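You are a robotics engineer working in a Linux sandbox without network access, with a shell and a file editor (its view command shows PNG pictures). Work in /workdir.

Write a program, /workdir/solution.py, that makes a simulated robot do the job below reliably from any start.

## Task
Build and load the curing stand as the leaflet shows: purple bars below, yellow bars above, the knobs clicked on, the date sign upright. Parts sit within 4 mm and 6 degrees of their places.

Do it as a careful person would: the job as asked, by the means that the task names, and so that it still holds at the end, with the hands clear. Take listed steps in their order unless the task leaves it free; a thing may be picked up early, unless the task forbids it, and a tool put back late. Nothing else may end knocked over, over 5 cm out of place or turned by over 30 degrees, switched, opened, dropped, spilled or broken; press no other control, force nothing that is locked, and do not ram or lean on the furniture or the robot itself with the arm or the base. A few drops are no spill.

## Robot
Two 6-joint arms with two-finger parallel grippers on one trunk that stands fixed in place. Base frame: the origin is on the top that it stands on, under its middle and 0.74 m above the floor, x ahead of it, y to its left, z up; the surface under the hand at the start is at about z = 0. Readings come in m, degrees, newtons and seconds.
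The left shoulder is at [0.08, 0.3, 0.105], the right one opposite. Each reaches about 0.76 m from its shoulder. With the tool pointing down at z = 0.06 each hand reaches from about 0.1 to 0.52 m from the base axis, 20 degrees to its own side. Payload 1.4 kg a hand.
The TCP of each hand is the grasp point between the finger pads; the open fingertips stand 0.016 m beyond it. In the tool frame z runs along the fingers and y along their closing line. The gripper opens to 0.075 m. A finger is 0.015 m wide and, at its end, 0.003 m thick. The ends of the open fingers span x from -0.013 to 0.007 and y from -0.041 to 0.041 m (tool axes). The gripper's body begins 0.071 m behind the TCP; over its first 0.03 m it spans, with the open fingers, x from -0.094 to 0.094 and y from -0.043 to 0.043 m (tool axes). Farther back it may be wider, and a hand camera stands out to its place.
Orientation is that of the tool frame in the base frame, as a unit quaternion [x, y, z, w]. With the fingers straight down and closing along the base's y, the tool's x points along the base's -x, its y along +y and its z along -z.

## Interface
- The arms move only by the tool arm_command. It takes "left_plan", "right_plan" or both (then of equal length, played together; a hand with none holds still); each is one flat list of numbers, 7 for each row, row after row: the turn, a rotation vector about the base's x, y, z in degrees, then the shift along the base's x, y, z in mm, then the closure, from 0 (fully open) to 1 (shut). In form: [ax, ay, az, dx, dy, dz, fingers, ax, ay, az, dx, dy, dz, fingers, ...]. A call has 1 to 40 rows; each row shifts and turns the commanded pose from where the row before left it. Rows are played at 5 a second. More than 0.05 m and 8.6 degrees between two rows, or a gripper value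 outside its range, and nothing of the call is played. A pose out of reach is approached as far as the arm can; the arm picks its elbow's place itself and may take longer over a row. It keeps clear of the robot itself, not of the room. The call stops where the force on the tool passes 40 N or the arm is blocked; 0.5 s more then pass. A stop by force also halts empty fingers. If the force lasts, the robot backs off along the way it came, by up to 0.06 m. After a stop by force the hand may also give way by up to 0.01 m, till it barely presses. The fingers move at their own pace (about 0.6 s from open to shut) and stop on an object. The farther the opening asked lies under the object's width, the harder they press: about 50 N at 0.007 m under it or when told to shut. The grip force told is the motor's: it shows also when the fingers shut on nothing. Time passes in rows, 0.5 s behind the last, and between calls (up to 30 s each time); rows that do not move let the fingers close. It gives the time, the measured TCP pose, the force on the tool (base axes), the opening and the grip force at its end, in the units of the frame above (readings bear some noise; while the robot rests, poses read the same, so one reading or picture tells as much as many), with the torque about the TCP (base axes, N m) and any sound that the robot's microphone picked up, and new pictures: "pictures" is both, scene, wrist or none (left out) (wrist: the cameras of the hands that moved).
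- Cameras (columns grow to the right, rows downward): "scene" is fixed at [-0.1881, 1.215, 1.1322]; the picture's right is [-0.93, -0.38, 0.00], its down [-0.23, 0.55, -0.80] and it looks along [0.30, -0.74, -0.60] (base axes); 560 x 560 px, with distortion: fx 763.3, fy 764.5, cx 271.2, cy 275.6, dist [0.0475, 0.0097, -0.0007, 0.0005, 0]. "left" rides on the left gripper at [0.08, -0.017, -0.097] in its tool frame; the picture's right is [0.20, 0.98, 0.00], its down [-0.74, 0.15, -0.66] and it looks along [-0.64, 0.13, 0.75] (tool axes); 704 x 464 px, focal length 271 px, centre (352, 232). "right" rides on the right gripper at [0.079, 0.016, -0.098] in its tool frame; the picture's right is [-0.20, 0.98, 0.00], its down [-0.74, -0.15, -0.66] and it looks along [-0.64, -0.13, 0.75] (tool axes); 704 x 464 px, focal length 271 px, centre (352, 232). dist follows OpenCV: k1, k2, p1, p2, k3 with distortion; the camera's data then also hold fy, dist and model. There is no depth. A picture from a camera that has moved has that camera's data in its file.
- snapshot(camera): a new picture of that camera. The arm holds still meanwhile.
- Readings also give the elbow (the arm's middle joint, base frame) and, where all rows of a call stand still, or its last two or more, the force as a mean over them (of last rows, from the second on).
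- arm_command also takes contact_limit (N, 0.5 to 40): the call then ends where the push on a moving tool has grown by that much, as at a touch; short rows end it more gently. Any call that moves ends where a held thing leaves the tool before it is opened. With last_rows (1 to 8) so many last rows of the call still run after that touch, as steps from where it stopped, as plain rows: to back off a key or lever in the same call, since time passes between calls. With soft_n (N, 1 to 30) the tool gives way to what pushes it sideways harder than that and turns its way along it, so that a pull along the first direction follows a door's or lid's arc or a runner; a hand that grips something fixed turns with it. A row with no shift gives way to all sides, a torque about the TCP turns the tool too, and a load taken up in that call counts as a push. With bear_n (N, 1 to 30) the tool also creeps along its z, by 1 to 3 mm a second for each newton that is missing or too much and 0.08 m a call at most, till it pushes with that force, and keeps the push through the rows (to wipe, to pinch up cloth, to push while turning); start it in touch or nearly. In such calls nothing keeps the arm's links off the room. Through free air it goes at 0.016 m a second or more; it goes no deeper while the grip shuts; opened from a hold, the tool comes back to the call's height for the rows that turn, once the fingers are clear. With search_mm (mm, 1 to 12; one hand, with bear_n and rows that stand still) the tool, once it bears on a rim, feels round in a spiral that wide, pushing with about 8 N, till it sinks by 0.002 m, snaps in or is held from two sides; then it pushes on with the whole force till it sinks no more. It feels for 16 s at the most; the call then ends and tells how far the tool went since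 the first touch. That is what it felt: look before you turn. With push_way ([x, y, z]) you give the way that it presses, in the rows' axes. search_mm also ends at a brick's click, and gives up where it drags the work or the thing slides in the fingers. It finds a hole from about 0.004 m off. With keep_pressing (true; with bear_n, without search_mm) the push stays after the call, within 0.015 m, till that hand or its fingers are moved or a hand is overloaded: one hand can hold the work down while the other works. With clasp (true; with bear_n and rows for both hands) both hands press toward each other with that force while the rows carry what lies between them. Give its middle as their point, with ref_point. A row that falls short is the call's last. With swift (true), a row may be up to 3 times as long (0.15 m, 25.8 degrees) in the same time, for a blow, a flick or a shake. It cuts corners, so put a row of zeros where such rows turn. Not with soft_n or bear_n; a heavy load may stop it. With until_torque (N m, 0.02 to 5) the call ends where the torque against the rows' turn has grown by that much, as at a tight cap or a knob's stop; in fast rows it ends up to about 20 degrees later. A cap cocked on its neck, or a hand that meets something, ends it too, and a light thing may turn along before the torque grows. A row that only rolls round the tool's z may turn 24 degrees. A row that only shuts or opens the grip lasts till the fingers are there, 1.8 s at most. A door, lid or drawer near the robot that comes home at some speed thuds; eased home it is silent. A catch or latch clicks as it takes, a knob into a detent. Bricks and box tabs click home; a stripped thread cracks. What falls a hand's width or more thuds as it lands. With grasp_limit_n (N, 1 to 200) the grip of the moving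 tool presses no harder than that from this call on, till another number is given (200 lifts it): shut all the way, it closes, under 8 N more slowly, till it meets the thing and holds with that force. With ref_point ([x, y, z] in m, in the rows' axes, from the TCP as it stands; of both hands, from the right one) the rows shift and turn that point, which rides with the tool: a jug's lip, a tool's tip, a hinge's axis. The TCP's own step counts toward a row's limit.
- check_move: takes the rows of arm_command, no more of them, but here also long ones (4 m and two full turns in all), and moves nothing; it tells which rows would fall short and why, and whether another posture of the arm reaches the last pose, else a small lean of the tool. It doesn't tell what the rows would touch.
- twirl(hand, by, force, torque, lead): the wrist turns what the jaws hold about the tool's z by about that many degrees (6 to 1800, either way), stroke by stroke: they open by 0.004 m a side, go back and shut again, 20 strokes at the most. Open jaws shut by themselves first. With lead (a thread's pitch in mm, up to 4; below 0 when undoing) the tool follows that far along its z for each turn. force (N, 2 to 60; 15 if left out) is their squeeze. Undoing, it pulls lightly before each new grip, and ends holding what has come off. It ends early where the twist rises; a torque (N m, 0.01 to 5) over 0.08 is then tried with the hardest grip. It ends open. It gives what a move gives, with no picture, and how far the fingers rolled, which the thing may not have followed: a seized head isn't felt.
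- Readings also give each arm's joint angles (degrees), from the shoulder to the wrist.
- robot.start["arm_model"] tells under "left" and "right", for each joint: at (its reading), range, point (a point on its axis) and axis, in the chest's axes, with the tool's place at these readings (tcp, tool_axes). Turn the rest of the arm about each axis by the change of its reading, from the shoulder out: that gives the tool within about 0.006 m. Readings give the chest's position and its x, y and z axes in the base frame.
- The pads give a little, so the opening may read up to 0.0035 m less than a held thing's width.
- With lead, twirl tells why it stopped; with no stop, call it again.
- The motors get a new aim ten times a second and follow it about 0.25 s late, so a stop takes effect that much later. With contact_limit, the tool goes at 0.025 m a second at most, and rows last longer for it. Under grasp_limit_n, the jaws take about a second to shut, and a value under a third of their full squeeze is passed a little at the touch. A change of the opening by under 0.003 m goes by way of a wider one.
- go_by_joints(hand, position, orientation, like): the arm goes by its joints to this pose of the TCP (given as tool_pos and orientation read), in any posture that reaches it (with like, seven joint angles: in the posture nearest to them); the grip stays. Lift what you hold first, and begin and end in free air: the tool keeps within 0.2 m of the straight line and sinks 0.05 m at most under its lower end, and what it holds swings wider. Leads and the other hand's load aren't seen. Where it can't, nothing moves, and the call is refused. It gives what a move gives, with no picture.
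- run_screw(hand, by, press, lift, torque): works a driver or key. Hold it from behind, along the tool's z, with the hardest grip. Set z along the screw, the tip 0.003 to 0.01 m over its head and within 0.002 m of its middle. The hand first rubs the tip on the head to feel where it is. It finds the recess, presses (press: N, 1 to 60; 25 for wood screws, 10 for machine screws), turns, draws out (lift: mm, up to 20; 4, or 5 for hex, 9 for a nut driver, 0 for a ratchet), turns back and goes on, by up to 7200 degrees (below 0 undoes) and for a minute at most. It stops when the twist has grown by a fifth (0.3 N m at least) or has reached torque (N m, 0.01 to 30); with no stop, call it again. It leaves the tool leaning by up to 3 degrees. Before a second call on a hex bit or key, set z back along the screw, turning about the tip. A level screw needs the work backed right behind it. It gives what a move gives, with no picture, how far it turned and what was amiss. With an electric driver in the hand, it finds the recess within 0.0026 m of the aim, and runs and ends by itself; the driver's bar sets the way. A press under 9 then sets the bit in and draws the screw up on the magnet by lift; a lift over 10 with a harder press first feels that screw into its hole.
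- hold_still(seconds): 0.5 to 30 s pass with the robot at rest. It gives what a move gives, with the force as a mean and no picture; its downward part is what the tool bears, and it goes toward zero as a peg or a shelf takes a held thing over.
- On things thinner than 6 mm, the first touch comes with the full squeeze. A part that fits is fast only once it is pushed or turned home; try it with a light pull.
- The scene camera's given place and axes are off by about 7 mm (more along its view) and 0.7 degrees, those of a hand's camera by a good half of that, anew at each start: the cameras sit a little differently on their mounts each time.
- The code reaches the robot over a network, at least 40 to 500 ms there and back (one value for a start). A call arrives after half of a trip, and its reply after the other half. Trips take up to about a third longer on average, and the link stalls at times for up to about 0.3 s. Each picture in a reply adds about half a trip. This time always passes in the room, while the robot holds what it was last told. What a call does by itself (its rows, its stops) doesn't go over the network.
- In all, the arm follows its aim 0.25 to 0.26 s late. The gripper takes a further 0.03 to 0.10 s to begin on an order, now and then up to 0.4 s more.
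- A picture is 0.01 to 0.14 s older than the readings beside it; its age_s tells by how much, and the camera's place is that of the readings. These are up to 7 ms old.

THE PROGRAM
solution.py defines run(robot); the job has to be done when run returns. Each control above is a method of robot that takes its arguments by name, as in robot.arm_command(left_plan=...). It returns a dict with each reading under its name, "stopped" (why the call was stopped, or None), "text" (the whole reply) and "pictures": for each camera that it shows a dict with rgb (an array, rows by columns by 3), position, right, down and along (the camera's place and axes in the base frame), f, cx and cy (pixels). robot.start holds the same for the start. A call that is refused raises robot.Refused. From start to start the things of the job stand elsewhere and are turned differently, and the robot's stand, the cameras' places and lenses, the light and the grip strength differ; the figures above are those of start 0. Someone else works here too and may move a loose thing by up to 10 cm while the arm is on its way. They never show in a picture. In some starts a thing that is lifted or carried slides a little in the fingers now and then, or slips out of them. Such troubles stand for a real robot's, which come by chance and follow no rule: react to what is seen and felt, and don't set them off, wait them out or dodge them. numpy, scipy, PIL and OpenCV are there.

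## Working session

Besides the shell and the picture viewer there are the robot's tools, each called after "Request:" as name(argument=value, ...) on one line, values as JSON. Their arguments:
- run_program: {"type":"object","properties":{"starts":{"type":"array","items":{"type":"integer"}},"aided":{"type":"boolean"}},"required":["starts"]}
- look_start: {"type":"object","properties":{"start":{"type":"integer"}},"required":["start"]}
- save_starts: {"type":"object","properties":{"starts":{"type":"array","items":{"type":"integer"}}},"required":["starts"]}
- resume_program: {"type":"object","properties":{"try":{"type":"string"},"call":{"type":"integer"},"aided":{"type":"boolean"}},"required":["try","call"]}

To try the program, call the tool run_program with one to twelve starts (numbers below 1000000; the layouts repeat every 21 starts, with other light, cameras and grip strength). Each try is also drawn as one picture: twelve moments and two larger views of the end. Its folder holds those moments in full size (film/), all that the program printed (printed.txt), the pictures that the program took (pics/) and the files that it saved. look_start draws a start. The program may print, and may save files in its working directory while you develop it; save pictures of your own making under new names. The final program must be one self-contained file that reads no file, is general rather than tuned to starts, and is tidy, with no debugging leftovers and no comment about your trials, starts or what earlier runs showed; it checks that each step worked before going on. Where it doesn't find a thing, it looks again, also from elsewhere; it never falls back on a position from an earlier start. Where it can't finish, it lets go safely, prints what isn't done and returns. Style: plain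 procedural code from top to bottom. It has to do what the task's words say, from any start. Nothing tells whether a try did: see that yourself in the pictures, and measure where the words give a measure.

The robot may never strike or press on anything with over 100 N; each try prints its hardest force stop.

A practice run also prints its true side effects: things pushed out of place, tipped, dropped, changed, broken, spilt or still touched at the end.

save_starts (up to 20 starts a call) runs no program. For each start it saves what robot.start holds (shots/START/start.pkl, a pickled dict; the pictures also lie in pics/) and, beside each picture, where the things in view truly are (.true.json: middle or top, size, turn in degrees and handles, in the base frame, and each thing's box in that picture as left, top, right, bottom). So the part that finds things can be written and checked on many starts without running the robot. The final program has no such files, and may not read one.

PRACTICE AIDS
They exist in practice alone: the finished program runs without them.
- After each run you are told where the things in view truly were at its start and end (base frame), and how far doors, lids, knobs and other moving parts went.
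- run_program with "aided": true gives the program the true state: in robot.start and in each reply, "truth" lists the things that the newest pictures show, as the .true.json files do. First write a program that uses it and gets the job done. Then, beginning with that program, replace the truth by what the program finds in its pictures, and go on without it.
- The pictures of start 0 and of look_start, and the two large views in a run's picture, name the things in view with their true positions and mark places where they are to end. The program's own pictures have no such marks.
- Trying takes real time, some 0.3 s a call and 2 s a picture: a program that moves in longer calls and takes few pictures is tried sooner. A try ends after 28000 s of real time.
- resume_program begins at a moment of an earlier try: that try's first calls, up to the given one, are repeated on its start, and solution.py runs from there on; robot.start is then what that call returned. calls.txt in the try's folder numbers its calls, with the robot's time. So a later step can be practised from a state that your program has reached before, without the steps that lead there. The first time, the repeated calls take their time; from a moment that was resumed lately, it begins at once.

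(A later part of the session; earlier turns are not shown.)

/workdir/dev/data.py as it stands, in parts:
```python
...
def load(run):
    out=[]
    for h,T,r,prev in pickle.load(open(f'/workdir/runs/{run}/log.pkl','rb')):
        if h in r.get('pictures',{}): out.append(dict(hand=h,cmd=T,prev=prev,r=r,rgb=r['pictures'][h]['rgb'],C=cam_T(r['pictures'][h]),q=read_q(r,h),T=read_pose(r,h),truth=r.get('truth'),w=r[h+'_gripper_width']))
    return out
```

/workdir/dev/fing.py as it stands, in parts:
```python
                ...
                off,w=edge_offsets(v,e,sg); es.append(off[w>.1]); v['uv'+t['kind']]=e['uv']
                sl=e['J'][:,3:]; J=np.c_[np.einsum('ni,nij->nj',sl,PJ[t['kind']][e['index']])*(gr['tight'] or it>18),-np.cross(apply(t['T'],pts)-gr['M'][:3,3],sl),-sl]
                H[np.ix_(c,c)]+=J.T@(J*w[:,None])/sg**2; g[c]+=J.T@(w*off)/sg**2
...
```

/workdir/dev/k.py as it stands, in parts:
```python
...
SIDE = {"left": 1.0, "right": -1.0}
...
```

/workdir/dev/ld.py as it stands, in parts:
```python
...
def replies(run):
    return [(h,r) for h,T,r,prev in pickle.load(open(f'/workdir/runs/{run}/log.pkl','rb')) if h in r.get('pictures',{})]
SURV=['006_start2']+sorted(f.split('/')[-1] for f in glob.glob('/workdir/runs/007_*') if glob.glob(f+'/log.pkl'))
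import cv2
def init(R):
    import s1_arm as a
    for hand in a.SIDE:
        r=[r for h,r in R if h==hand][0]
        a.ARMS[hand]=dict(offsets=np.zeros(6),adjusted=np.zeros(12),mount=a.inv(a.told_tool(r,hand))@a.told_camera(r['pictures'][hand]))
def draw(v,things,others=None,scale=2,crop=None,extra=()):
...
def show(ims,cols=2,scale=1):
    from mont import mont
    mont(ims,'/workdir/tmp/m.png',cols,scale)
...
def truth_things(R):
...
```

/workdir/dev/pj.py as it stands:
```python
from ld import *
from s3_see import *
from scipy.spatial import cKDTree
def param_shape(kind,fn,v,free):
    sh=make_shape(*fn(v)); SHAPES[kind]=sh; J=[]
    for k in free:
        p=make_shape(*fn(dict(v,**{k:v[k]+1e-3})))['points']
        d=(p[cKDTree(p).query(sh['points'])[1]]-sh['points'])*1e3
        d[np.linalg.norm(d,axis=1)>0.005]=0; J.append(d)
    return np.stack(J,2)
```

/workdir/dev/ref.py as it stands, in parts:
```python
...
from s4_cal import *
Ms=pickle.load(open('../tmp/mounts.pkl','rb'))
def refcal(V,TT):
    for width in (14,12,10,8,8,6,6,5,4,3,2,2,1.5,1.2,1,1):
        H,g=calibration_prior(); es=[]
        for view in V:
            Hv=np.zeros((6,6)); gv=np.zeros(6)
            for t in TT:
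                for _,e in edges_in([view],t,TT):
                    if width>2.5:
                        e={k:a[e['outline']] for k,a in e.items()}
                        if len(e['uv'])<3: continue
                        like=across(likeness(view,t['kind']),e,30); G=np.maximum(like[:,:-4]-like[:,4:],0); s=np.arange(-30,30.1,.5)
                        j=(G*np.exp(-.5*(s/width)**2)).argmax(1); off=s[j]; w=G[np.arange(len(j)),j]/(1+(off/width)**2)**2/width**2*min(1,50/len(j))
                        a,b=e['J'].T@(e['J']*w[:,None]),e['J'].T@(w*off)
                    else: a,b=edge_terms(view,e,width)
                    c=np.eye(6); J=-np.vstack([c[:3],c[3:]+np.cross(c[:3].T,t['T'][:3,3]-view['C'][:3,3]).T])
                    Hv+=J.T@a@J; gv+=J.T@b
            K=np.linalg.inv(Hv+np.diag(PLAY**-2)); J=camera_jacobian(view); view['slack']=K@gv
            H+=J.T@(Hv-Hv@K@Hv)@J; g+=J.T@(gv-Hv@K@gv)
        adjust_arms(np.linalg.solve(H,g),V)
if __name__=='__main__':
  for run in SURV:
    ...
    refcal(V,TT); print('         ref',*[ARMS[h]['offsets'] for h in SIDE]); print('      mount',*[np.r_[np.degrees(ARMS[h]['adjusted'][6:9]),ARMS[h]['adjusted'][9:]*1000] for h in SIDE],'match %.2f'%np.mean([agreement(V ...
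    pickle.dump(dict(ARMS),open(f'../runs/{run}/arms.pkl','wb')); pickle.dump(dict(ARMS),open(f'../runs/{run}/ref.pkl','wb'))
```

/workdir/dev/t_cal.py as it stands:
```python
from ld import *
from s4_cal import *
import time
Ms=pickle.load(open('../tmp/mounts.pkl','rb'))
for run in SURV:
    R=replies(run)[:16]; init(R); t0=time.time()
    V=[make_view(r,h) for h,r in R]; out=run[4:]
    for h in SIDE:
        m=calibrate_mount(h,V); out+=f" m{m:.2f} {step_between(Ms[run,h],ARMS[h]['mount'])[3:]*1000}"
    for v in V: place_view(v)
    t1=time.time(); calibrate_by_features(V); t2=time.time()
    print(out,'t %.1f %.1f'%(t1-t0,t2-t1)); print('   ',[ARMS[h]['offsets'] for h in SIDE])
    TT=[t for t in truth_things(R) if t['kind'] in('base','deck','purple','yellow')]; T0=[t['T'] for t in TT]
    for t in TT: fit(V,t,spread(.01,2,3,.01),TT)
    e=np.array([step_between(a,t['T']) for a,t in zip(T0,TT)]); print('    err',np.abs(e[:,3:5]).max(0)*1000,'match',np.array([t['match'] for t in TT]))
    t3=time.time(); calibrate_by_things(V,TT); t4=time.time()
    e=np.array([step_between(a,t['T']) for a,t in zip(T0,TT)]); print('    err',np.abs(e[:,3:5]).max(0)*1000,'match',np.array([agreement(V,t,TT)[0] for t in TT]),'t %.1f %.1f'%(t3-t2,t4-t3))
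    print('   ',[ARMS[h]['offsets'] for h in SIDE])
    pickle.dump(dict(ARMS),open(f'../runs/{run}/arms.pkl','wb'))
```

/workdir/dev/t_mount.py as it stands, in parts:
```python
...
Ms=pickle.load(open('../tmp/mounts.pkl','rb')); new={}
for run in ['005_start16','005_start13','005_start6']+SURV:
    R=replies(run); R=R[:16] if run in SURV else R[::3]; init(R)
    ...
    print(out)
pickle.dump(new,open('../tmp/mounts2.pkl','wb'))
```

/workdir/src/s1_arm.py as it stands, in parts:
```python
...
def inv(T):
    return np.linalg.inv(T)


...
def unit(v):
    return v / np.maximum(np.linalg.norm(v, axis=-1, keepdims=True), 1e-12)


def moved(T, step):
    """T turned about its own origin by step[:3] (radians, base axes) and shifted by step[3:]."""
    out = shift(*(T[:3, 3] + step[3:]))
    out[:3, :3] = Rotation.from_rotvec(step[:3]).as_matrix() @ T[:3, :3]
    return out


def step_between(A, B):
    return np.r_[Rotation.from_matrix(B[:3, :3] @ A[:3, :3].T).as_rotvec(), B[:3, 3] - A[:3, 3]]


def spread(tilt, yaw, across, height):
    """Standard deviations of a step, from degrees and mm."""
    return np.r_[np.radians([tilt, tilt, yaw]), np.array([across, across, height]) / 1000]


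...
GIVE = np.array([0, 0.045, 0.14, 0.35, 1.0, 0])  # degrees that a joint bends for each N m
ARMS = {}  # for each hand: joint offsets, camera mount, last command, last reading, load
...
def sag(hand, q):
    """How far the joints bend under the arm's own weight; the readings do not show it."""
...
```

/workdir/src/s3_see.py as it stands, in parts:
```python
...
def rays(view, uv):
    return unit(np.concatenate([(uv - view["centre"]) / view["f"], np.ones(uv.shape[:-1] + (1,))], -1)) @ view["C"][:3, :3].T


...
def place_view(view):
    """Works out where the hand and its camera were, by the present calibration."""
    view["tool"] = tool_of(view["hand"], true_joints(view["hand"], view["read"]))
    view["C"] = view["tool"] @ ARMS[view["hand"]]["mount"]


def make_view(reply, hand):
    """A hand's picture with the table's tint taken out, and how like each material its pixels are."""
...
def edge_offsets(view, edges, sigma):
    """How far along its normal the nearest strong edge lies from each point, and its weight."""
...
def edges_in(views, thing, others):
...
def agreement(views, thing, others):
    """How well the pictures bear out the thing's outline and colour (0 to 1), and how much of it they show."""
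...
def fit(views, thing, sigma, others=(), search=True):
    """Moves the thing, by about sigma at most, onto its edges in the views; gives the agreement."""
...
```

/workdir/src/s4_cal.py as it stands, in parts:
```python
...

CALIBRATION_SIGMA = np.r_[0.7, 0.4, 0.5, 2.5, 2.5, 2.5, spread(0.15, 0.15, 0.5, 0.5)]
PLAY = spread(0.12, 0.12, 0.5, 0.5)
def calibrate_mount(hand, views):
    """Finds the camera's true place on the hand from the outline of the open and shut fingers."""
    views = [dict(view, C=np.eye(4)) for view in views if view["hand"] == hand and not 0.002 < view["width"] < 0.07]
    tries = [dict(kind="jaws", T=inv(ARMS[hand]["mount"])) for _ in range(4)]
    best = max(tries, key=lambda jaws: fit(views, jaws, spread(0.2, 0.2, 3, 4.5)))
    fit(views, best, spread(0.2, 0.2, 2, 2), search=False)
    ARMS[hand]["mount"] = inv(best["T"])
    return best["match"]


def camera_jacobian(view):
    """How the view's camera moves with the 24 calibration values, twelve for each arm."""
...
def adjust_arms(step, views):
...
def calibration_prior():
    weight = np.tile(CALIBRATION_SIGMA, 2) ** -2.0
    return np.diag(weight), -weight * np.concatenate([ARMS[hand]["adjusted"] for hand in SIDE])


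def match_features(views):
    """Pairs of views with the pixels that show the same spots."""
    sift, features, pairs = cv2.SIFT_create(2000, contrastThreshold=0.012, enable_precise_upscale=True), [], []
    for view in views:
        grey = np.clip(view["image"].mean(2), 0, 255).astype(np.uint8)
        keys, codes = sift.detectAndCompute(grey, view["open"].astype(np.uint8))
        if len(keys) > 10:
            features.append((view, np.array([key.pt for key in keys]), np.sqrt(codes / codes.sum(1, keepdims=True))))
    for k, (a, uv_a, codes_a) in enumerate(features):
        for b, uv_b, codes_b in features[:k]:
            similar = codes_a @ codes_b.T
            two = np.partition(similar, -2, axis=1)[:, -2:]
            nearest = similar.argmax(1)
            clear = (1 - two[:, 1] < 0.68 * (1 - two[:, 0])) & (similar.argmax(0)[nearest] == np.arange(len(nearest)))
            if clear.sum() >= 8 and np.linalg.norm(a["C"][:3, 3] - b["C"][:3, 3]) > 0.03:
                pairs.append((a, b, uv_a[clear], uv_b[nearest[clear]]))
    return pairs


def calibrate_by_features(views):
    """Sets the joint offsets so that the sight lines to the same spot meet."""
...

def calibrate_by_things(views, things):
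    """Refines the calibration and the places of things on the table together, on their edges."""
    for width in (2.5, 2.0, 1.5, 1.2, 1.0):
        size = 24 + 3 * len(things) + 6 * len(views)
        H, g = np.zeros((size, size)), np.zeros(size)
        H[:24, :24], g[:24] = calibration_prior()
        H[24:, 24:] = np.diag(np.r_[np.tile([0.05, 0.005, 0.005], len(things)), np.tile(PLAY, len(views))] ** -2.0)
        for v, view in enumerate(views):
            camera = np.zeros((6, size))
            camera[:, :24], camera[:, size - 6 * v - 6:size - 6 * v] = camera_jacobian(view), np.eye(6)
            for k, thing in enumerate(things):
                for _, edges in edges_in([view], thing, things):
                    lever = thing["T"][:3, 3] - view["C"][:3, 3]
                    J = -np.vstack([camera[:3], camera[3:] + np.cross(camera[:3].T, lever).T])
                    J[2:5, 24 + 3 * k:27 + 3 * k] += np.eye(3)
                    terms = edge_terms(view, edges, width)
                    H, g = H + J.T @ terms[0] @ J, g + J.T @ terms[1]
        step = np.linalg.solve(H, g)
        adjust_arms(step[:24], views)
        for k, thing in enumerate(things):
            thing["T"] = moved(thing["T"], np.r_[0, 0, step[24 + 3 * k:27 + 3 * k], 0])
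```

```bash
cd /workdir/dev; sed -i 's/mounts.pkl/mounts2.pkl/' ref.py t_cal.py; sed -i 's/for _ in range(4)\]/for _ in range(2)]/' ../src/s4_cal.py; python - <<'E'
s=open('ref.py').read()
s=s.replace("view['slack']=K@gv","view['slack']=K@gv; view['info']=(Hv-Hv@K@Hv,gv-Hv@K@gv)")
s+='''
    N=24+12+12; H=np.zeros((N,N)); g=np.zeros(N); H[:24,:24],g[:24]=calibration_prior(); H[24:,24:]=np.diag(np.r_[np.tile(spread(.5,.001,6,4),2),np.tile([.3]*6,2)]**-2.)
    for v in V:
        k=list(SIDE).index(v['hand']); J=np.zeros((6,N)); J[:,:24]=camera_jacobian(v); c=np.eye(6)
        J[:,24+6*k:30+6*k]=np.vstack([c[:3],c[3:]+np.cross(c[:3].T,v['C'][:3,3]-[.06,.3*SIDE[v['hand']],0]).T])
        J[:,36+6*k:42+6*k]=J[:,12*k:12*k+6]*sag(v['hand'],v['read'])
        H+=J.T@v['info'][0]@J; g+=J.T@v['info'][1]
    x=np.linalg.solve(H,g); print('      base',*[np.r_[np.degrees(x[k:k+2]),x[k+3:k+6]*1000] for k in(24,30)],'gain %.1f'%(g@x),'slack',np.degrees(np.std([v['slack'][:3] for v in V])).round(2),(np.std([v['slack'][3:] for v in V])*1000).round(2))
'''
open('ref.py','w').write(s)
E
OMP_NUM_THREADS=1 python ref.py | grep -v mount
```

```text
start2 feat [ 0.3  -0.23 -0.5  -1.22  0.18 -1.71] [-0.32  0.22 -0.54 -0.64  0.14  4.5 ]
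         ref [ 0.02 -1.07 -0.86 -0.54  0.12 -1.95] [-0.34 -0.49 -1.38  0.36  0.16  4.22]
      base [ 0.02 -0.02 -0.2  -0.15  0.24] [-0.14 -0.09 -0.98 -1.44  3.43] gain 22.6 slack 0.03 0.23
start21 feat [ 0.69 -0.07 -0.39 -3.25  1.98 -3.11] [ 0.71 -0.08 -0.87 -2.59  3.1   2.73]
         ref [ 1.83 -1.04 -0.47 -1.91  2.3  -1.62] [ 0.82 -1.67 -0.48 -1.42  2.57  2.51]
      base [-0.09 -0.06 -0.57 -0.31  0.49] [ 0.03 -0.06 -0.18  0.01 -0.05] gain 8.8 slack 0.02 0.12
start22 feat [-1.79  0.18  0.14  2.74  0.7   0.97] [ 2.29 -0.07 -0.46 -2.23  0.26  2.48]
         ref [-1.1   0.89 -0.91  1.92  0.34 -0.06] [ 0.06 -0.59 -1.35 -1.08  0.25  2.08]
      base [0.02 0.02 0.34 0.14 1.23] [-0.01 -0.05 -0.02  0.01  2.11] gain 9.9 slack 0.02 0.15
start24 feat [-1.41  0.49 -0.37  1.46  2.28 -3.6 ] [ 1.97  0.1  -0.68 -3.26 -0.03 -0.43]
         ref [ 0.09  0.2  -0.54  0.6   1.6  -3.73] [ 0.85 -1.86 -0.41 -1.87  0.28  0.18]
      base [ 0.04  0.04 -0.04  0.05  0.67] [ 0.05 -0.08 -0.8   0.31  0.2 ] gain 9.5 slack 0.03 0.16
start25 feat [-3.29  0.2  -0.88  3.09 -3.57  0.18] [ 1.77 -0.38 -1.23 -1.96  0.24 -3.33]
         ref [-2.25  0.57 -0.45  1.42 -3.88  0.35] [ 1.51 -1.13 -0.68 -2.1   0.66 -1.9 ]
      base [ 0.01 -0.02  0.17  0.12  0.76] [ 0.04 -0.09 -0.49  1.11  0.84] gain 9.2 slack 0.03 0.15
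start26 feat [-0.56  0.07 -0.25  2.06 -0.23  1.59] [ 0.98  0.07 -0.78  1.04  1.45 -1.84]
         ref [-1.36  0.58 -0.5   1.15 -0.53  0.36] [ 0.38 -0.39 -0.45  0.48  1.33 -1.36]
      base [ 0.   -0.02  0.27  0.24  0.88] [ 0.02 -0.02  0.18 -0.09  0.1 ] gain 4.2 slack 0.02 0.14
start29 feat [-1.15  0.16 -0.61  2.82 -0.25 -2.7 ] [ 2.05 -0.2  -0.99 -0.16  2.42  0.32]
         ref [-0.44  0.15 -0.44  1.31 -0.52 -2.78] [ 1.27 -0.66 -0.35 -0.77  2.7   0.79]
      base [ 0.01 -0.    0.04  0.09  1.32] [ 0.14 -0.17 -0.18  0.07  0.15] gain 9.9 slack 0.02 0.13
start32 feat [ 0.54 -0.23 -0.68 -1.92  0.7   1.66] [-0.78 -0.03 -0.38 -0.76 -0.35 -0.74]
         ref [-0.23 -0.65 -1.15 -1.01  0.41  1.31] [-0.04 -0.45 -1.24  0.03 -0.32 -0.71]
      base [ 0.01 -0.03 -0.1   0.01  0.78] [-0.1  -0.08 -0.04 -0.77  2.9 ] gain 9.3 slack 0.02 0.13
```

```bash
cd /workdir/dev; sed -i 's/np.r_\[0.7, 0.4, 0.5, 2.5, 2.5, 2.5,/np.r_[1.3, 1.0, 1.0, 2.5, 2.5, 2.5,/' ../src/s4_cal.py; OMP_NUM_THREADS=1 python ref.py >/dev/null; cat > t_cal.py <<'E'
from ld import *
from s4_cal import *
import s4_cal,time
Ms=pickle.load(open('../tmp/mounts2.pkl','rb'))
for run in SURV:
    R=replies(run)[:16]; init(R); ref=pickle.load(open(f'../runs/{run}/ref.pkl','rb'))
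    for h in SIDE: ARMS[h]['mount']=Ms[run,h]
    V=[make_view(r,h) for h,r in R]
    P=match_features(V); print(run[4:],'pairs',len(P),'cross',sum(a['hand']!=b['hand'] for a,b,_,_ in P),'n',sum(len(p[2]) for p in P))
    calibrate_by_features(V); print('    ',*[ARMS[h]['offsets']-ref[h]['offsets'] for h in SIDE])
    TT=[t for t in truth_things(R) if t['kind'] in('base','deck','purple','yellow','knob')]; T0=[t['T'] for t in TT]
    for t in TT: fit(V,t,spread(.01,2,5,.01),TT)
    m0=np.mean([t['match'] for t in TT]); e0=np.abs([step_between(a,t['T']) for a,t in zip(T0,TT)])[:,3:5].max(0)*1000
    calibrate_by_things(V,TT)
    e=np.array([step_between(a,t['T']) for a,t in zip(T0,TT)])
    print('    ',*[ARMS[h]['offsets']-ref[h]['offsets'] for h in SIDE],'err',e0,np.abs(e[:,3:5]).max(0)*1000,'match %.2f %.2f'%(m0,np.mean([agreement(V,t,TT)[0] for t in TT])))
    pickle.dump(dict(ARMS),open(f'../runs/{run}/arms.pkl','wb'))
E
OMP_NUM_THREADS=1 python t_cal.py
```

```text
start2 pairs 115 cross 59 n 4750
     [ 0.29  1.18 -0.13 -0.43  0.09  0.27] [ 0.02  0.78  0.81 -1.05 -0.05  0.32]
     [-0.02  1.42 -1.06 -0.08  0.06  0.32] [-0.21  0.56  0.06 -0.69  0.11 -0.08] err [5.39 3.  ] [6.27 2.59] match 0.74 0.72
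start21 pairs 119 cross 63 n 4770
     [-1.55  1.19 -0.76 -0.64 -0.6  -1.67] [-0.03  2.28 -1.56 -0.47  0.5   0.09]
     [-1.51  0.92 -1.4  -0.04 -0.3  -1.33] [-0.12  2.27 -2.16 -0.2   0.36 -0.2 ] err [11.78  5.14] [14.52  4.74] match 0.66 0.78
start22 pairs 114 cross 59 n 4662
     [-1.07 -1.92  2.66 -0.09  0.02  1.02] [ 2.25  0.7   0.81 -1.22 -0.09  0.42]
     [-1.19 -2.31  1.99  0.34  0.19  0.99] [ 2.14  0.88 -0.22 -0.74  0.01  0.5 ] err [17.25 22.71] [16.77 21.82] match 0.68 0.66
start24 pairs 116 cross 60 n 5237
     [-1.7  -0.58  1.38  0.08  0.6   0.1 ] [ 0.94  2.93 -1.64 -0.58 -0.47 -0.84]
     [-1.57 -0.54  0.39  0.61  0.84  0.28] [ 0.54  2.76 -2.34 -0.13 -0.5  -1.01] err [12.11 18.17] [13.46 18.47] match 0.57 0.68
start25 pairs 110 cross 56 n 4557
     [-1.12 -0.87 -0.4   1.76  0.54  0.31] [ 0.72  1.7  -1.99  0.6  -0.16 -1.35]
     [-1.37 -1.12 -0.52  1.63  0.53  0.36] [ 0.21  1.52 -2.28  0.52 -0.36 -1.91] err [18.68 12.01] [17.11 13.67] match 0.68 0.64
start26 pairs 118 cross 63 n 5699
     [ 0.66 -1.37  1.34  0.19  0.08  1.08] [ 0.57  0.33 -0.3   0.47 -0.05 -0.49]
     [ 0.61 -1.17  0.48  0.45  0.12  0.74] [ 0.   -0.27  0.19  0.06 -0.31 -0.77] err [12.81  2.72] [7.69 2.99] match 0.77 0.73
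start29 pairs 118 cross 62 n 4794
     [-0.75 -0.31 -0.08  1.47  0.17  0.1 ] [ 0.68  0.82 -1.18  0.78 -0.38 -0.67]
     [-0.92 -0.44 -0.37  1.58  0.36  0.42] [ 0.71  0.71 -1.22  0.46 -0.29 -0.79] err [22.94 11.63] [20.82 14.91] match 0.69 0.73
start32 pairs 118 cross 62 n 4816
     [ 0.88  0.79  0.01 -0.71  0.36  0.37] [-0.73  0.64  0.51 -0.62 -0.01  0.04]
     [ 0.85  1.12 -0.91 -0.44  0.2   0.38] [-1.49  0.59 -0.53  0.16 -0.28 -0.44] err [10.24  3.54] [13.74  5.45] match 0.73 0.78
```

```bash
cd /workdir/dev; cat > t_pairs.py <<'E'
from ld import *
from s4_cal import *
for run in SURV[2:4]:
    R=replies(run)[:16]; ARMS.update(pickle.load(open(f'../runs/{run}/ref.pkl','rb')))
    V=[make_view(r,h) for h,r in R]; ix={id(v):k for k,v in enumerate(V)}; M=np.zeros((16,16),int)
    for a,b,ua,ub in match_features(V):
        ra,rb,line=rays(a,ua),rays(b,ub),b['C'][:3,3]-a['C'][:3,3]
        miss=np.cross(ra,rb)@line/np.sqrt((np.cross(rb,line)**2).sum(1)+(np.cross(ra,line)**2).sum(1))
        M[ix[id(a)],ix[id(b)]]=(np.abs(np.degrees(miss))<.35).sum(); M[ix[id(b)],ix[id(a)]]=len(miss)
    print(M)
E
python t_pairs.py
```

```text
[[  0  32  20  25  31  27  38  40  20  14   0  27  33  31  32  41]
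 [  9   0  32  25  27  21  25  34  15  21   0  13  18  16  21  27]
 [  0  10   0  21  26  33  26  41  21  23   0  20  23  20  29  39]
 [  1   5   4   0  72  62  68  83  21  18  13  33  33  22  37  49]
 [  1   0   1  10   0 162  71 136  26  26   0  33  37  44  36  57]
 [  0   1   0   0  54   0  59 165  23  26  17  23  32  42  36  63]
 [  1   0   1   0   1  16   0  98  35  27   0  28  23  37  53  82]
 [  0   0   0   0   1  49  51   0  27  24   9  31  52  67  49 122]
 [  1   0   0   0   1   1   1   1   0  60   0  42  26  23  32  43]
 [  1   0   0   0   0   1   1   0  29   0  22  41  13  26  33  33]
 [  0   0   0   0   0   0   0   0   0   0   0  24  18  22  26  28]
 [  0   1   0   0   1   0   1   1   9  13   0   0  52  36  35  49]
 [  1   0   1   0   7   5   2   3   1   0   0  15   0 107  54 102]
 [  0   0   1   0   9   1   0   1   0   1   0   7  75   0  46 105]
 [  1   2   0   1   0   5  18   7   0   1   0   3  16   6   0 123]
 [  0   1   0   0   2  12  34   1   0   0   0   3  58  62  69   0]]
[[  0  17  18  38  54  28  50  37  61  39   0  22  35  27  50  53]
 [ 10   0  23  31  27  29  27  29  23  23   0  17  29  28  29  39]
 [  0   1   0  18  40  34  42  27  28  27   9  26  30  28  43  54]
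 [  2   4   3   0  67  46  47  58  35  27  12  24  46  42  48  41]
 [ 19   3   1  23   0 162 106 139  39  45   0  25  51  66  71  89]
 [  0   2   0   8 128   0  57 136  37  35   8  26  66  95  62  97]
 [  9   0   0   1  11   7   0  70  44  34   0  27  38  38  61  61]
 [  0   0   0   2  81  53  27   0  31  28   9  25  41  72  61  95]
 [  3   1   0   0   1   0   0   0   0  74  12  36  34  25  35  44]
 [  1   0   0   0   0   0   0   3  21   0  10  33  29  14  43  51]
 [  0   0   0   0   0   0   0   0   0   3   0  19  22  19  18  24]
 [  0   0   0   0   1   0   0   1   3  10   1   0  51  45  48  53]
 [  0   0   0   5   6   3   3   3   0   2   0   0   0 141  52  94]
 [  0   0   1   1  14  24   3  13   0   0   0   0  86   0  56 101]
 [  9   0   0   1  19   7   5   2   1   1   0   0   6   3   0 109]
 [  7   3   0   0   5   1   3   4   1   1   0   4  29   9  55   0]]
```

```bash
cd /workdir/src && python - <<'E'
s=open('s4_cal.py').read()
a=s.index('def match_features'); b=s.index('def calibrate_by_things')
s=s[:a]+'''def find_features(view):
    grey = np.clip(view["image"].mean(2), 0, 255).astype(np.uint8)
    sift = cv2.SIFT_create(2000, contrastThreshold=0.012, enable_precise_upscale=True)
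    keys, codes = sift.detectAndCompute(grey, view["open"].astype(np.uint8))
    if len(keys) < 2:
        return np.zeros((2, 2)), np.zeros((2, 128), np.float32)
    return np.array([key.pt for key in keys]), np.sqrt(codes / codes.sum(1, keepdims=True))


def match_features(views, features, band):
    """Pairs of views with the pixels that show the same spots; the sight lines may miss by band radians."""
    pairs = []
    for i, j in zip(*np.triu_indices(len(views), 1)):
        (a, b), (uv_a, codes_a), (uv_b, codes_b) = (views[i], views[j]), features[i], features[j]
        ray_a, ray_b, line = rays(a, uv_a), rays(b, uv_b), unit(b["C"][:3, 3] - a["C"][:3, 3])
        near = np.abs(unit(np.cross(line, ray_a)) @ ray_b.T) < band
        near &= np.arccos(ray_b @ line) > np.arccos(ray_a @ line)[:, None] - band
        unlike = np.where(near, 1 - codes_a @ codes_b.T, 1.0)
        two, nearest = np.partition(unlike, 1, axis=1)[:, :2], unlike.argmin(1)
        clear = (two[:, 0] < np.minimum(0.6 * two[:, 1], 0.13)) & (unlike.argmin(0)[nearest] == np.arange(len(nearest)))
        if clear.sum() >= 10:
            uv_a, uv_b = uv_a[clear], uv_b[nearest[clear]]
            flat = [(uv - view["centre"]) / view["f"] for uv, view in ((uv_a, a), (uv_b, b))]
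            good = cv2.findEssentialMat(*flat, np.eye(3), cv2.USAC_ACCURATE, 0.999, 1 / a["f"])[1]
            if good is not None and good.sum() >= 10:
                pairs.append((a, b, uv_a[good.ravel() > 0], uv_b[good.ravel() > 0]))
    return pairs


def feature_terms(pairs, sigma):
    """Normal equations for the calibration step that makes the sight lines to the same spots meet."""
    H, g = np.zeros((24, 24)), np.zeros(24)
    for a, b, uv_a, uv_b in pairs:
        ray_a, ray_b, line = rays(a, uv_a), rays(b, uv_b), b["C"][:3, 3] - a["C"][:3, 3]
        side_a, side_b, normal = np.cross(ray_b, line), np.cross(line, ray_a), np.cross(ray_a, ray_b)
        size = np.sqrt((side_a**2).sum(1) + (side_b**2).sum(1)) + 1e-9
        miss = normal @ line / size
        J = np.c_[np.cross(ray_a, side_a), -normal] @ camera_jacobian(a) + np.c_[np.cross(ray_b, side_b), normal] @ camera_jacobian(b)
        J = J / size[:, None]
        weight = min(1, 30 / len(miss)) / (1 + (miss / sigma) ** 2) ** 2 / (0.5 * sigma) ** 2
        H, g = H + J.T @ (J * weight[:, None]), g - J.T @ (weight * miss)
    return H, g


def calibrate_by_features(views):
    features = [find_features(view) for view in views]
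    for band, sigmas in ((0.18, (6, 4, 3, 2, 1.5, 1, 1, 0.7, 0.7)), (0.04, (1, 1, 0.7, 0.7, 0.5, 0.5, 0.4, 0.4))):
        pairs = match_features(views, features, band)
        for sigma in np.radians(sigmas):
            (H0, g0), (H, g) = calibration_prior(), feature_terms(pairs, sigma)
            adjust_arms(np.linalg.solve(H0 + H, g0 + g), views)
    return pairs


'''+s[b:]
open('s4_cal.py','w').write(s)
E
cd ../dev; sed -i "/P=match_features/d; s/    calibrate_by_features(V); print('    ',/    t0=time.time(); P=calibrate_by_features(V); print(run[4:],len(P),sum(a['hand']!=b['hand'] for a,b,_,_ in P),'%.1fs'%(time.time()-t0),/" t_cal.py; OMP_NUM_THREADS=1 python t_cal.py
```

```text
start2 45 17 5.2s [ 0.42  1.5  -0.38 -0.48  0.17  0.22] [-0.06  0.62  0.95 -1.19 -0.05  0.38]
     [-0.15  1.18 -0.85 -0.25  0.04  0.23] [-0.1   0.67 -0.07 -0.74  0.19 -0.06] err [6.39 2.8 ] [7.06 3.8 ] match 0.76 0.71
start21 40 17 6.2s [-1.56  1.63 -1.3  -0.36 -0.52 -1.42] [-0.06  2.7  -2.02 -0.32  0.45  0.17]
     [-1.43  1.12 -1.58  0.04 -0.25 -1.19] [-0.16  2.41 -2.31 -0.14  0.34 -0.14] err [12.99  5.45] [14.63  4.97] match 0.67 0.79
start22 47 18 4.8s [-1.1  -1.88  2.72 -0.25 -0.02  1.06] [ 2.15  0.73  0.7  -1.11 -0.07  0.52]
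     [-1.22 -2.1   1.81  0.35  0.14  0.86] [ 2.01  0.9  -0.23 -0.77 -0.01  0.47] err [16.89 21.99] [16.71 20.92] match 0.69 0.65
start24 44 19 5.1s [-1.67 -0.42  1.19  0.04  0.61  0.17] [ 0.79  3.23 -2.17 -0.27 -0.5  -0.78]
     [-1.11 -0.55  0.21  0.65  0.99  0.37] [ 0.58  2.62 -2.27 -0.07 -0.44 -0.74] err [12.27 16.86] [12.21 16.6 ] match 0.59 0.71
start25 50 19 5.0s [-1.47 -0.59 -0.68  1.86  0.57  0.32] [ 0.9   2.38 -2.57  0.46 -0.11 -1.42]
     [-1.39 -0.97 -0.7   1.72  0.52  0.35] [ 0.19  1.53 -2.34  0.59 -0.35 -1.9 ] err [19.39 14.55] [16.89 13.67] match 0.69 0.64
start26 56 22 6.0s [ 0.63 -0.91  0.87  0.28  0.03  1.01] [ 0.31  0.45 -0.44  0.52 -0.1  -0.5 ]
     [ 0.65 -0.99  0.18  0.63  0.15  0.77] [-0.06 -0.22  0.14  0.1  -0.33 -0.75] err [10.56  2.9 ] [7.25 3.17] match 0.77 0.72
start29 51 19 5.7s [-1.02 -0.16 -0.22  1.5   0.21  0.05] [ 0.83  1.8  -2.31  1.29 -0.21 -0.48]
     [-0.96 -0.43 -0.36  1.6   0.35  0.35] [ 0.75  0.91 -1.32  0.53 -0.3  -0.6 ] err [18.29 13.32] [18.06 14.78] match 0.64 0.68
start32 49 16 6.0s [ 1.04  1.3  -0.82 -0.43  0.38  0.39] [-0.87  0.69  0.06 -0.33  0.03  0.04]
     [ 0.89  1.1  -0.95 -0.45  0.19  0.36] [-1.24  0.48 -0.77  0.35  0.   -0.32] err [12.39  5.7 ] [14.4   6.47] match 0.83 0.78
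```

```bash
cd /workdir/dev; cat > t_cal2.py <<'E'
from ld import *
from s4_cal import *
def simil(A,B):
    a=A[:,0]+1j*A[:,1]; b=B[:,0]+1j*B[:,1]; m=np.polyfit(a-.3,b-.3,1); r=np.polyval(m,a-.3)+.3-b
    return 'scale %.4f rot %.2f shift %.1f %.1f res'%(abs(m[0]),np.degrees(np.angle(m[0])),m[1].real*1e3,m[1].imag*1e3),np.abs(r).round(4)*1000
if __name__=='__main__':
  for run in SURV:
    R=replies(run)[:16]; ARMS.update(pickle.load(open(f'../runs/{run}/arms.pkl','rb')))
    V=[make_view(r,h) for h,r in R]
    TT=[t for t in truth_things(R) if t['kind'] in('base','deck','purple','yellow','knob')]; T0=np.array([t['T'] for t in TT])
    for k in range(2):
        for t in TT: fit(V,t,spread(.01,2,7,4),TT)
    T1=np.array([t['T'] for t in TT])
    print(run[4:],*simil(T0[:,:2,3],T1[:,:2,3]),'\n   dz',(T1-T0)[:,2,3]*1000,'m %.2f'%np.mean([t['match'] for t in TT]))
E
OMP_NUM_THREADS=1 python t_cal2.py
```

```text
start2 scale 1.0019 rot 0.10 shift 6.3 1.8 res [0.7 1.4 0.9 0.8 1.1 0.2 1.3 1.3 1.9 0.5 1.1] 
   dz [ 2.68  0.6   1.43 -2.67  2.62  1.79  0.2  -0.87  3.29  0.87  0.92] m 0.75
start21 scale 1.0108 rot 0.09 shift 12.7 0.6 res [0.3 2.3 0.7 1.  0.3 0.6 0.5 0.5 0.3 1.2 1. ] 
   dz [-0.58 -0.58 -1.72  0.36 -0.4   1.17 -1.14 -0.41 -2.3  -0.26  0.05] m 0.81
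start22 scale 0.9995 rot 2.12 shift -2.2 9.5 res [0.2 0.6 0.9 0.5 0.1 0.6 1.6 0.8 0.3 0.5 0.1 1.3] 
   dz [ 1.37  0.48  2.38  0.07 -0.61  2.11  1.54 -2.86  3.48  5.69 -5.33 -1.92] m 0.70
start24 scale 1.0076 rot 1.84 shift 4.2 9.6 res [1.1 1.3 0.7 0.3 0.3 0.4 1.2 1.  0.9 0.1 0.2] 
   dz [-1.3  -1.27 -0.78 -1.37 -0.8  -0.46 -4.94 -0.81 -1.75 -0.06 -2.84] m 0.77
start25 scale 1.0056 rot 2.52 shift 2.0 6.4 res [0.5 1.2 1.3 0.3 1.4 2.  1.3 0.1 0.7 0.5 0.9] 
   dz [ 3.07  1.78 -0.79  3.02  4.73 -0.83  2.97  1.56  1.2   3.54  4.78] m 0.80
start26 scale 1.0043 rot 0.42 shift -6.2 -0.7 res [0.3 0.6 0.8 0.2 0.4 1.8 0.8 0.9 0.4 0.7 0.3] 
   dz [ 1.83  0.59  1.69 -0.03 -0.24 -1.35 -0.12  1.35  1.88  0.7   1.71] m 0.75
start29 scale 1.0039 rot 1.55 shift -4.2 5.9 res [0.3 1.  0.5 0.8 1.2 1.1 0.3 0.1 0.9 1.7 0.7 0.1 0.8] 
   dz [ 2.42  0.14  0.62  2.55  5.   -1.01 -2.61  0.86  3.19 -0.45  0.87  0.85  3.83] m 0.81
start32 scale 1.0043 rot -0.57 shift 7.5 -3.2 res [0.3 0.4 0.6 0.5 1.2 0.4 0.3 1.6 0.3 1.3 1. ] 
   dz [ 1.35  0.77  3.67  2.17 -0.97  0.3   0.43  2.52  0.79 -1.7   1.27] m 0.82
```

```bash
cd /workdir/dev; sed -i 's/np.r_\[1.3, 1.0, 1.0, 2.5, 2.5, 2.5,/np.r_[0.9, 0.6, 0.7, 2.5, 2.5, 2.5,/' ../src/s4_cal.py; cat > t_cal3.py <<'E'
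from ld import *
from s4_cal import *
from t_cal2 import simil
Ms=pickle.load(open('../tmp/mounts2.pkl','rb'))
for run in ['005_start16','005_start13','005_start6']+SURV[:5]:
    R=replies(run); R=R[:16] if run in SURV else R[::2]; init(R)
    for h in SIDE: ARMS[h]['mount']=Ms[run,h]
    V=[make_view(r,h) for h,r in R]; calibrate_by_features(V)
    TT=[t for t in truth_things(R) if t['kind'] in('base','deck','purple','yellow')]; T0=np.array([t['T'] for t in TT])
    for k in range(2):
        for t in TT: fit(V,t,spread(.01,2,7,5),TT)
    T1=np.array([t['T'] for t in TT]); dz=(T1-T0)[:,2,3]*1000
    print(run[4:],*[ARMS[h]['offsets'] for h in SIDE],'\n   ',*simil(T0[:,:2,3],T1[:,:2,3]),'\n    dz',dz,'plane',np.linalg.lstsq(np.c_[np.ones(len(dz)),T1[:,:2,3]-[.3,0]],dz)[0],'m %.2f'%np.mean([t['match'] for t in TT]))
    pickle.dump((dict(ARMS),TT),open(f'../runs/{run}/feat.pkl','wb'))
E
OMP_NUM_THREADS=1 python t_cal3.py
```

```text
start16 [ 0.33 -0.16  0.5   2.38  2.36  0.59] [-1.29  0.37 -0.27  2.96 -3.44  1.61] 
    scale 1.0034 rot 0.13 shift -13.8 2.7 res [1.1 0.9 0.6 0.7 1.3 1.7 0.2 0.3 1.6 0.6] 
    dz [-3.14 -6.5  -1.54 -3.51 -6.73 -1.58 -4.52 -1.57 -9.52 -3.44] plane [ -4.76 -16.06   1.9 ] m 0.75
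start13 [-0.36  0.2  -0.81 -1.32 -0.65  1.88] [-0.58 -0.09 -0.99 -0.61 -0.73  1.54] 
    scale 1.0029 rot -0.01 shift 4.7 -1.3 res [0.8 1.1 0.3 0.8 1.4 1.4 1.3 1.7 2.1 3. ] 
    dz [-0.99 -3.27 -4.83 -5.4  -1.41 -3.12 -0.04 -0.65 -4.52  1.46] plane [ -2.48 -11.44  -5.39] m 0.79
start6 [ 0.81  0.19 -0.69 -1.86 -0.98 -1.69] [-0.64  0.56 -0.34  0.28  0.34 -3.73] 
    scale 1.0021 rot -1.07 shift 1.2 -4.3 res [0.5 1.  0.4 0.6 0.1 1.2 0.9 1.9 1.9 3.5] 
    dz [ -5.32  -8.34  -6.2   -2.51  -4.35  -6.13  -3.02 -11.13  -5.46  -1.7 ] plane [ -5.94 -19.99  -1.12] m 0.78
start2 [ 0.43  0.11 -0.96 -1.12  0.28 -1.74] [-0.39  0.27 -0.82 -0.52  0.14  4.58] 
    scale 0.9969 rot -0.35 shift 2.8 0.9 res [0.4 0.8 0.5 0.6 1.2 0.4 1.  1.  0.7 0.1] 
    dz [-1.38 -4.12 -1.15 -4.11  0.32  1.59  1.61 -5.73  0.19 -1.84] plane [ -2.02 -18.17   2.28] m 0.82
start21 [ 0.72  0.14 -1.2  -2.58  2.12 -2.73] [ 0.87  0.47 -1.97 -1.96  3.1   2.86] 
    scale 1.0098 rot 0.07 shift 12.3 0.2 res [0.  1.8 0.5 0.4 0.5 0.5 0.5 0.8 0.6 1.1] 
    dz [-3.89 -6.25 -5.45 -2.85 -5.69 -2.98 -5.89 -3.15 -7.27 -5.24] plane [ -4.98 -10.75  -0.01] m 0.82
start22 [-1.95  0.16  0.26  2.59  0.64  0.97] [ 2.3   0.16 -0.87 -1.99  0.3   2.59] 
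    scale 0.9959 rot 2.16 shift -4.4 9.6 res [0.6 0.5 0.1 0.5 0.7 0.9 0.6 0.6 0.3 0.4] 
    dz [-1.52 -4.89  0.71 -1.75 -5.1  -5.32 -0.15 -7.83 -0.15  1.43] plane [ -2.83 -17.72  -1.87] m 0.78
start24 [-1.41  0.77 -0.9   1.68  2.31 -3.45] [ 1.86  0.59 -1.62 -2.72 -0.06 -0.33] 
    scale 1.0075 rot 2.03 shift 3.3 10.8 res [0.7 1.1 0.8 0.2 0.5 1.  1.4 0.1 0.4 0.4] 
    dz [ -2.49  -8.31  -6.03  -5.1   -6.47  -3.24 -12.33  -6.25  -3.57  -4.67] plane [ -5.1 -23.7  -1.7] m 0.83
start25 [-3.96  0.6  -1.65  3.49 -3.57  0.22] [ 2.39  0.75 -2.68 -1.88  0.52 -3.2 ] 
    scale 0.9934 rot 2.09 shift 0.9 9.3 res [ 2.3  2.1  2.8  5.1  5.8 16.9  1.4  1.2  3.3  1.6] 
    dz [ 1.59 -0.97 -1.93  0.23  0.75 -1.36  1.59  0.69  3.55  1.81] plane [ 1.36 -5.83 -4.42] m 0.78
```

```bash
cd /workdir/dev; cat > joint.py <<'E'
from pj import *
from s4_cal import *
import s1_arm,copy
def frame(v,base):
    S=[]; g=type('o',(),v)
    for s in (1,-1):
        S+=[box(s*g.Xi,s*136,-55,55,g.feet,g.block),box(-g.Xi,g.Xi,s*g.Yr,s*g.Yo,g.rail,g.floor),box(-g.Xi,g.Xi,s*g.Yl,s*g.Yo,g.floor,g.top)]
        for a,b in ((-g.e1,-g.e0),(-48-g.db,-48+g.db),(-g.db,g.db),(48-g.db,48+g.db),(g.e0,g.e1)):
            S.append(np.vstack([box(a,b,s*g.Yr,s*g.Yl,g.floor,g.top-g.ch),box(a+g.c,b-g.c,s*(g.Yr+g.c2),s*g.Yl,g.top,g.top)]))
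    if base: S+=slot(g,g.y)+[box(-g.px,g.px,-g.py,-g.Yo,0,g.pz)]
    return S,[(x,y,g.block,g.hr) for x,y in CORNERS]
def slot(g,y): return [box(-g.sx,g.sx,y-g.sy,y-g.iy,g.pz,g.sz),box(-g.sx,g.sx,y+g.iy,y+g.sy,g.pz,g.sz),box(-g.sx,-g.ix,y-g.iy,y+g.iy,g.pz,g.sz),box(g.ix,g.sx,y-g.iy,y+g.iy,g.pz,g.sz)]
F=dict(Xi=108,feet=2,rail=2.5,block=19,floor=18.5,top=25.5,Yr=28.3,Yo=51.5,Yl=47,e0=86,e1=101,db=10,ch=3,c=3,c2=3,hr=6.3)
PV=dict(base=dict(F,y=-76.2,sx=33,sy=7.4,iy=2.9,ix=30.5,pz=8,sz=26,px=39.5,py=84),deck=dict(F,feet=0,rail=.5,block=11.5,floor=11,top=18,hr=5.8),bar=dict(l=44.5,w=12.5,h=30))
FN=dict(base=lambda v:frame(v,1),deck=lambda v:frame(v,0),bar=lambda v:([box(-v['l'],v['l'],-v['w'],v['w'],-30,v['h'])],))
def solve(runs,PV,FN,widths,shape_from=2):
    names=[(k,p) for k in PV for p in PV[k]]; n=len(names)
    for it,width in enumerate(widths):
        PJ={k:param_shape(k,FN[k],PV[k],list(PV[k])) for k in PV}
        if 'bar' in PV: SHAPES['purple']=SHAPES['yellow']=SHAPES['bar']
        HG=np.eye(n)*(1 if it>=shape_from else 1e6); gG=np.zeros(n); keep=[]
        for r in runs:
            ARMS.update(r['arms']); s1_arm.GIVE[:]=r['give']; V,TT=r['V'],r['TT']; m=31+3*len(TT); N=n+m
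            H=np.zeros((N,N)); g=np.zeros(N); H[n:n+24,n:n+24],g[n:n+24]=calibration_prior()
            H[n+24:,n+24:]=np.diag(np.r_[.02,.02,.01,.03,.05,.2,.3,np.tile([.05,.005,.005],len(TT))]**-2.)
            for v in V: place_view(v)
            for v in V:
                cam=np.zeros((6,N+6)); cam[:,n:n+24]=camera_jacobian(v); k=12*list(SIDE).index(v['hand']); cam[:,N:]=np.eye(6)
                cam[:,n+27:n+31]=(cam[:,n+k:n+k+6]*sag(v['hand'],v['read'])/np.where(r['give']==0,1,r['give']))[:,1:5]
                v['C']=moved(v['C'],v['slack']); Hv=np.zeros((N+6,N+6)); gv=np.zeros(N+6); Hv[N:,N:]=np.diag(PLAY**-2); gv[N:]=-v['slack']/PLAY**2
                for j,t in enumerate(TT):
                    kk='bar' if t['kind'] in('purple','yellow') else t['kind']
                    for _,e in edges_in([v],t,TT):
                        J=-np.vstack([cam[:3],cam[3:]+np.cross(cam[:3].T,t['T'][:3,3]-v['C'][:3,3]).T]); J[2:5,n+31+3*j:n+34+3*j]+=np.eye(3)
                        J[0,n+24]+=1; J[1,n+25]+=1; J[5,n+24:n+27]+=[t['T'][1,3],.3-t['T'][0,3],1]
                        off,w=edge_offsets(v,e,width); w=w*min(1,150/len(w))/(.6*width)**2; A=e['J']@J
                        if kk in PV:
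                            c=[i for i,a in enumerate(names) if a[0]==kk]; A[:,c]=np.einsum('ni,nij->nj',e['J'][:,3:]@t['T'][:3,:3],PJ[kk][e['index']])
                        Hv+=A.T@(A*w[:,None]); gv+=A.T@(w*off)
                K=np.linalg.solve(Hv[N:,N:],np.c_[Hv[N:,:N],gv[N:]]); v['K']=K; H+=Hv[:N,:N]-Hv[:N,N:]@K[:,:N]; g+=gv[:N]-Hv[:N,N:]@K[:,N]
            K=np.linalg.solve(H[n:,n:],np.c_[H[n:,:n],g[n:]]); r['K']=K; r['sd']=np.sqrt(np.diag(np.linalg.inv(H[n:,n:]))); HG+=H[:n,:n]-H[:n,n:]@K[:,:n]; gG+=g[:n]-H[:n,n:]@K[:,n]
        xG=np.linalg.solve(HG,gG)
        for (k,p),d in zip(names,xG): PV[k][p]+=d
        for r in runs:
            x=r['K'][:,n]-r['K'][:,:n]@xG; ARMS.update(r['arms']); adjust_arms(x[:24],[]); r['give'][1:5]+=x[27:31]; r['stand']+=x[24:27]
            for v in r['V']: v['slack']=v['slack']+v['K'][:,-1]-v['K'][:,:-1]@np.r_[xG,x]
            for j,t in enumerate(r['TT']): t['T']=moved(t['T'],np.r_[x[24],x[25],x[31+3*j:34+3*j],x[24:27]@[t['T'][1,3],.3-t['T'][0,3],1]])
    for k in PV: print(k,{p:round(float(a),1) for p,a in PV[k].items()})
    for r in runs:
        s=np.array([v['slack'] for v in r['V']])
        print(r['run'],'stand',np.r_[np.degrees(r['stand'][:2]),r['stand'][2]*1e3],'+-',np.r_[np.degrees(r['sd'][24:26]),r['sd'][26]*1e3],'give',r['give'][1:5].round(3),'+-',r['sd'][27:31],'slack %.2f %.2f'%(np.degrees(s[:,:3].std()),s[:,3:].std()*1e3),'\n    ',*[r['arms'][h]['offsets'] for h in SIDE])
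def prep(run,pick=lambda R:R):
    arms,TT=pickle.load(open(f'../runs/{run}/feat.pkl','rb')); ARMS.update(arms); V=[]
    for h,r in pick(replies(run)):
        v=make_view(r,h); v['like']={}; v['slack']=np.zeros(6); V.append(v)
    p=np.array([t['T'][:3,3] for t in TT]); z=np.array([.03*(t['kind'] in('purple','yellow')) for t in TT]); A=np.c_[p[:,1],.3-p[:,0],np.ones(len(p))]; st=np.linalg.lstsq(A,p[:,2]-z)[0]
    for t,a,b in zip(TT,A,z): t['T']=moved(t['T'],np.r_[st[:2],0,0,0,a@st+b-t['T'][2,3]])
    return dict(run=run,arms=arms,TT=TT,V=V,give=s1_arm.GIVE.copy(),stand=st)
if __name__=='__main__':
    runs=[prep(r) for r in['005_start16','005_start13','005_start6','006_start2','007_start21','007_start22']]
    solve(runs,PV,FN,[3,3,2.5,2,2,1.5,1.5,1.2,1,1,.8,.8,.8],4)
    pickle.dump(PV,open('../tmp/PV.pkl','wb'))
    r=runs[2]; ARMS.update(r['arms']); b=[t for t in r['TT'] if t['kind']=='base'][0]
    vs=sorted(r['V'],key=lambda v:np.linalg.norm(v['C'][:3,3]-b['T'][:3,3]))
    show([draw(vs[0],r['TT'],scale=2.6)],1)
E
time OMP_NUM_THREADS=1 python joint.py
```

```text
base {'Xi': 107.9, 'feet': 3.4, 'rail': 3.8, 'block': 18.9, 'floor': 19.0, 'top': 25.0, 'Yr': 28.0, 'Yo': 52.0, 'Yl': 46.6, 'e0': 86.3, 'e1': 100.0, 'db': 9.8, 'ch': 2.9, 'c': 2.9, 'c2': 0.3, 'hr': 6.2, 'y': -75.8, 'sx': 33.2, 'sy': 6.9, 'iy': 3.0, 'ix': 30.8, 'pz': 6.5, 'sz': 24.6, 'px': 40.0, 'py': 84.0}
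deck {'Xi': 107.9, 'feet': -0.4, 'rail': 0.0, 'block': 10.9, 'floor': 10.9, 'top': 16.9, 'Yr': 27.9, 'Yo': 52.0, 'Yl': 46.6, 'e0': 86.3, 'e1': 99.9, 'db': 9.7, 'ch': 2.8, 'c': 2.8, 'c2': 0.3, 'hr': 5.7}
bar {'l': 44.0, 'w': 12.2, 'h': 28.4}
005_start16 stand [ 0.13  0.94 -1.23] +- [0.03 0.04 0.49] give [0.05 0.12 0.29 1.13] +- [0.01 0.03 0.07 0.13] slack 0.11 0.41 
     [ 0.57  0.14 -0.44  3.26  2.25  0.73] [-1.41  0.07  0.16  2.77 -3.53  1.38]
005_start13 stand [-0.19  0.72 -4.6 ] +- [0.03 0.04 0.51] give [0.06 0.17 0.3  0.93] +- [0.01 0.03 0.07 0.13] slack 0.11 0.43 
     [-0.14 -0.56  0.58 -2.43 -0.39  1.72] [-0.49 -0.1  -0.55 -1.18 -0.69  1.81]
005_start6 stand [-0.03  1.22 -4.34] +- [0.03 0.04 0.49] give [0.04 0.1  0.43 0.89] +- [0.01 0.03 0.07 0.12] slack 0.10 0.39 
     [ 0.98  0.47 -0.84 -1.75 -0.94 -1.52] [-0.75  0.36  0.3   0.05  0.35 -3.81]
006_start2 stand [ 0.01  1.26 -3.93] +- [0.03 0.04 0.75] give [0.03 0.01 0.35 0.99] +- [0.01 0.04 0.09 0.13] slack 0.09 0.27 
     [ 0.27  0.47 -0.01 -1.32  0.38 -1.8 ] [-0.34  0.44  0.57 -1.25  0.07  4.37]
007_start21 stand [-0.19  1.13 -3.99] +- [0.04 0.06 1.08] give [ 0.02 -0.04  0.75  0.5 ] +- [0.02 0.04 0.15 0.18] slack 0.11 0.50 
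     [ 0.97  0.17  0.56 -3.22  1.94 -2.44] [ 0.72  0.6  -0.22 -2.49  2.83  2.87]
007_start22 stand [-0.07  1.12 -0.59] +- [0.04 0.05 1.08] give [-0.01  0.02 -0.03  1.12] +- [0.02 0.04 0.14 0.18] slack 0.05 0.26 
     [-2.09  0.12  0.68  3.12  0.53  0.91] [ 2.09  0.62 -0.75 -1.48  0.21  2.42]
real	2m8.445s
user	2m7.070s
sys	0m1.153s
```

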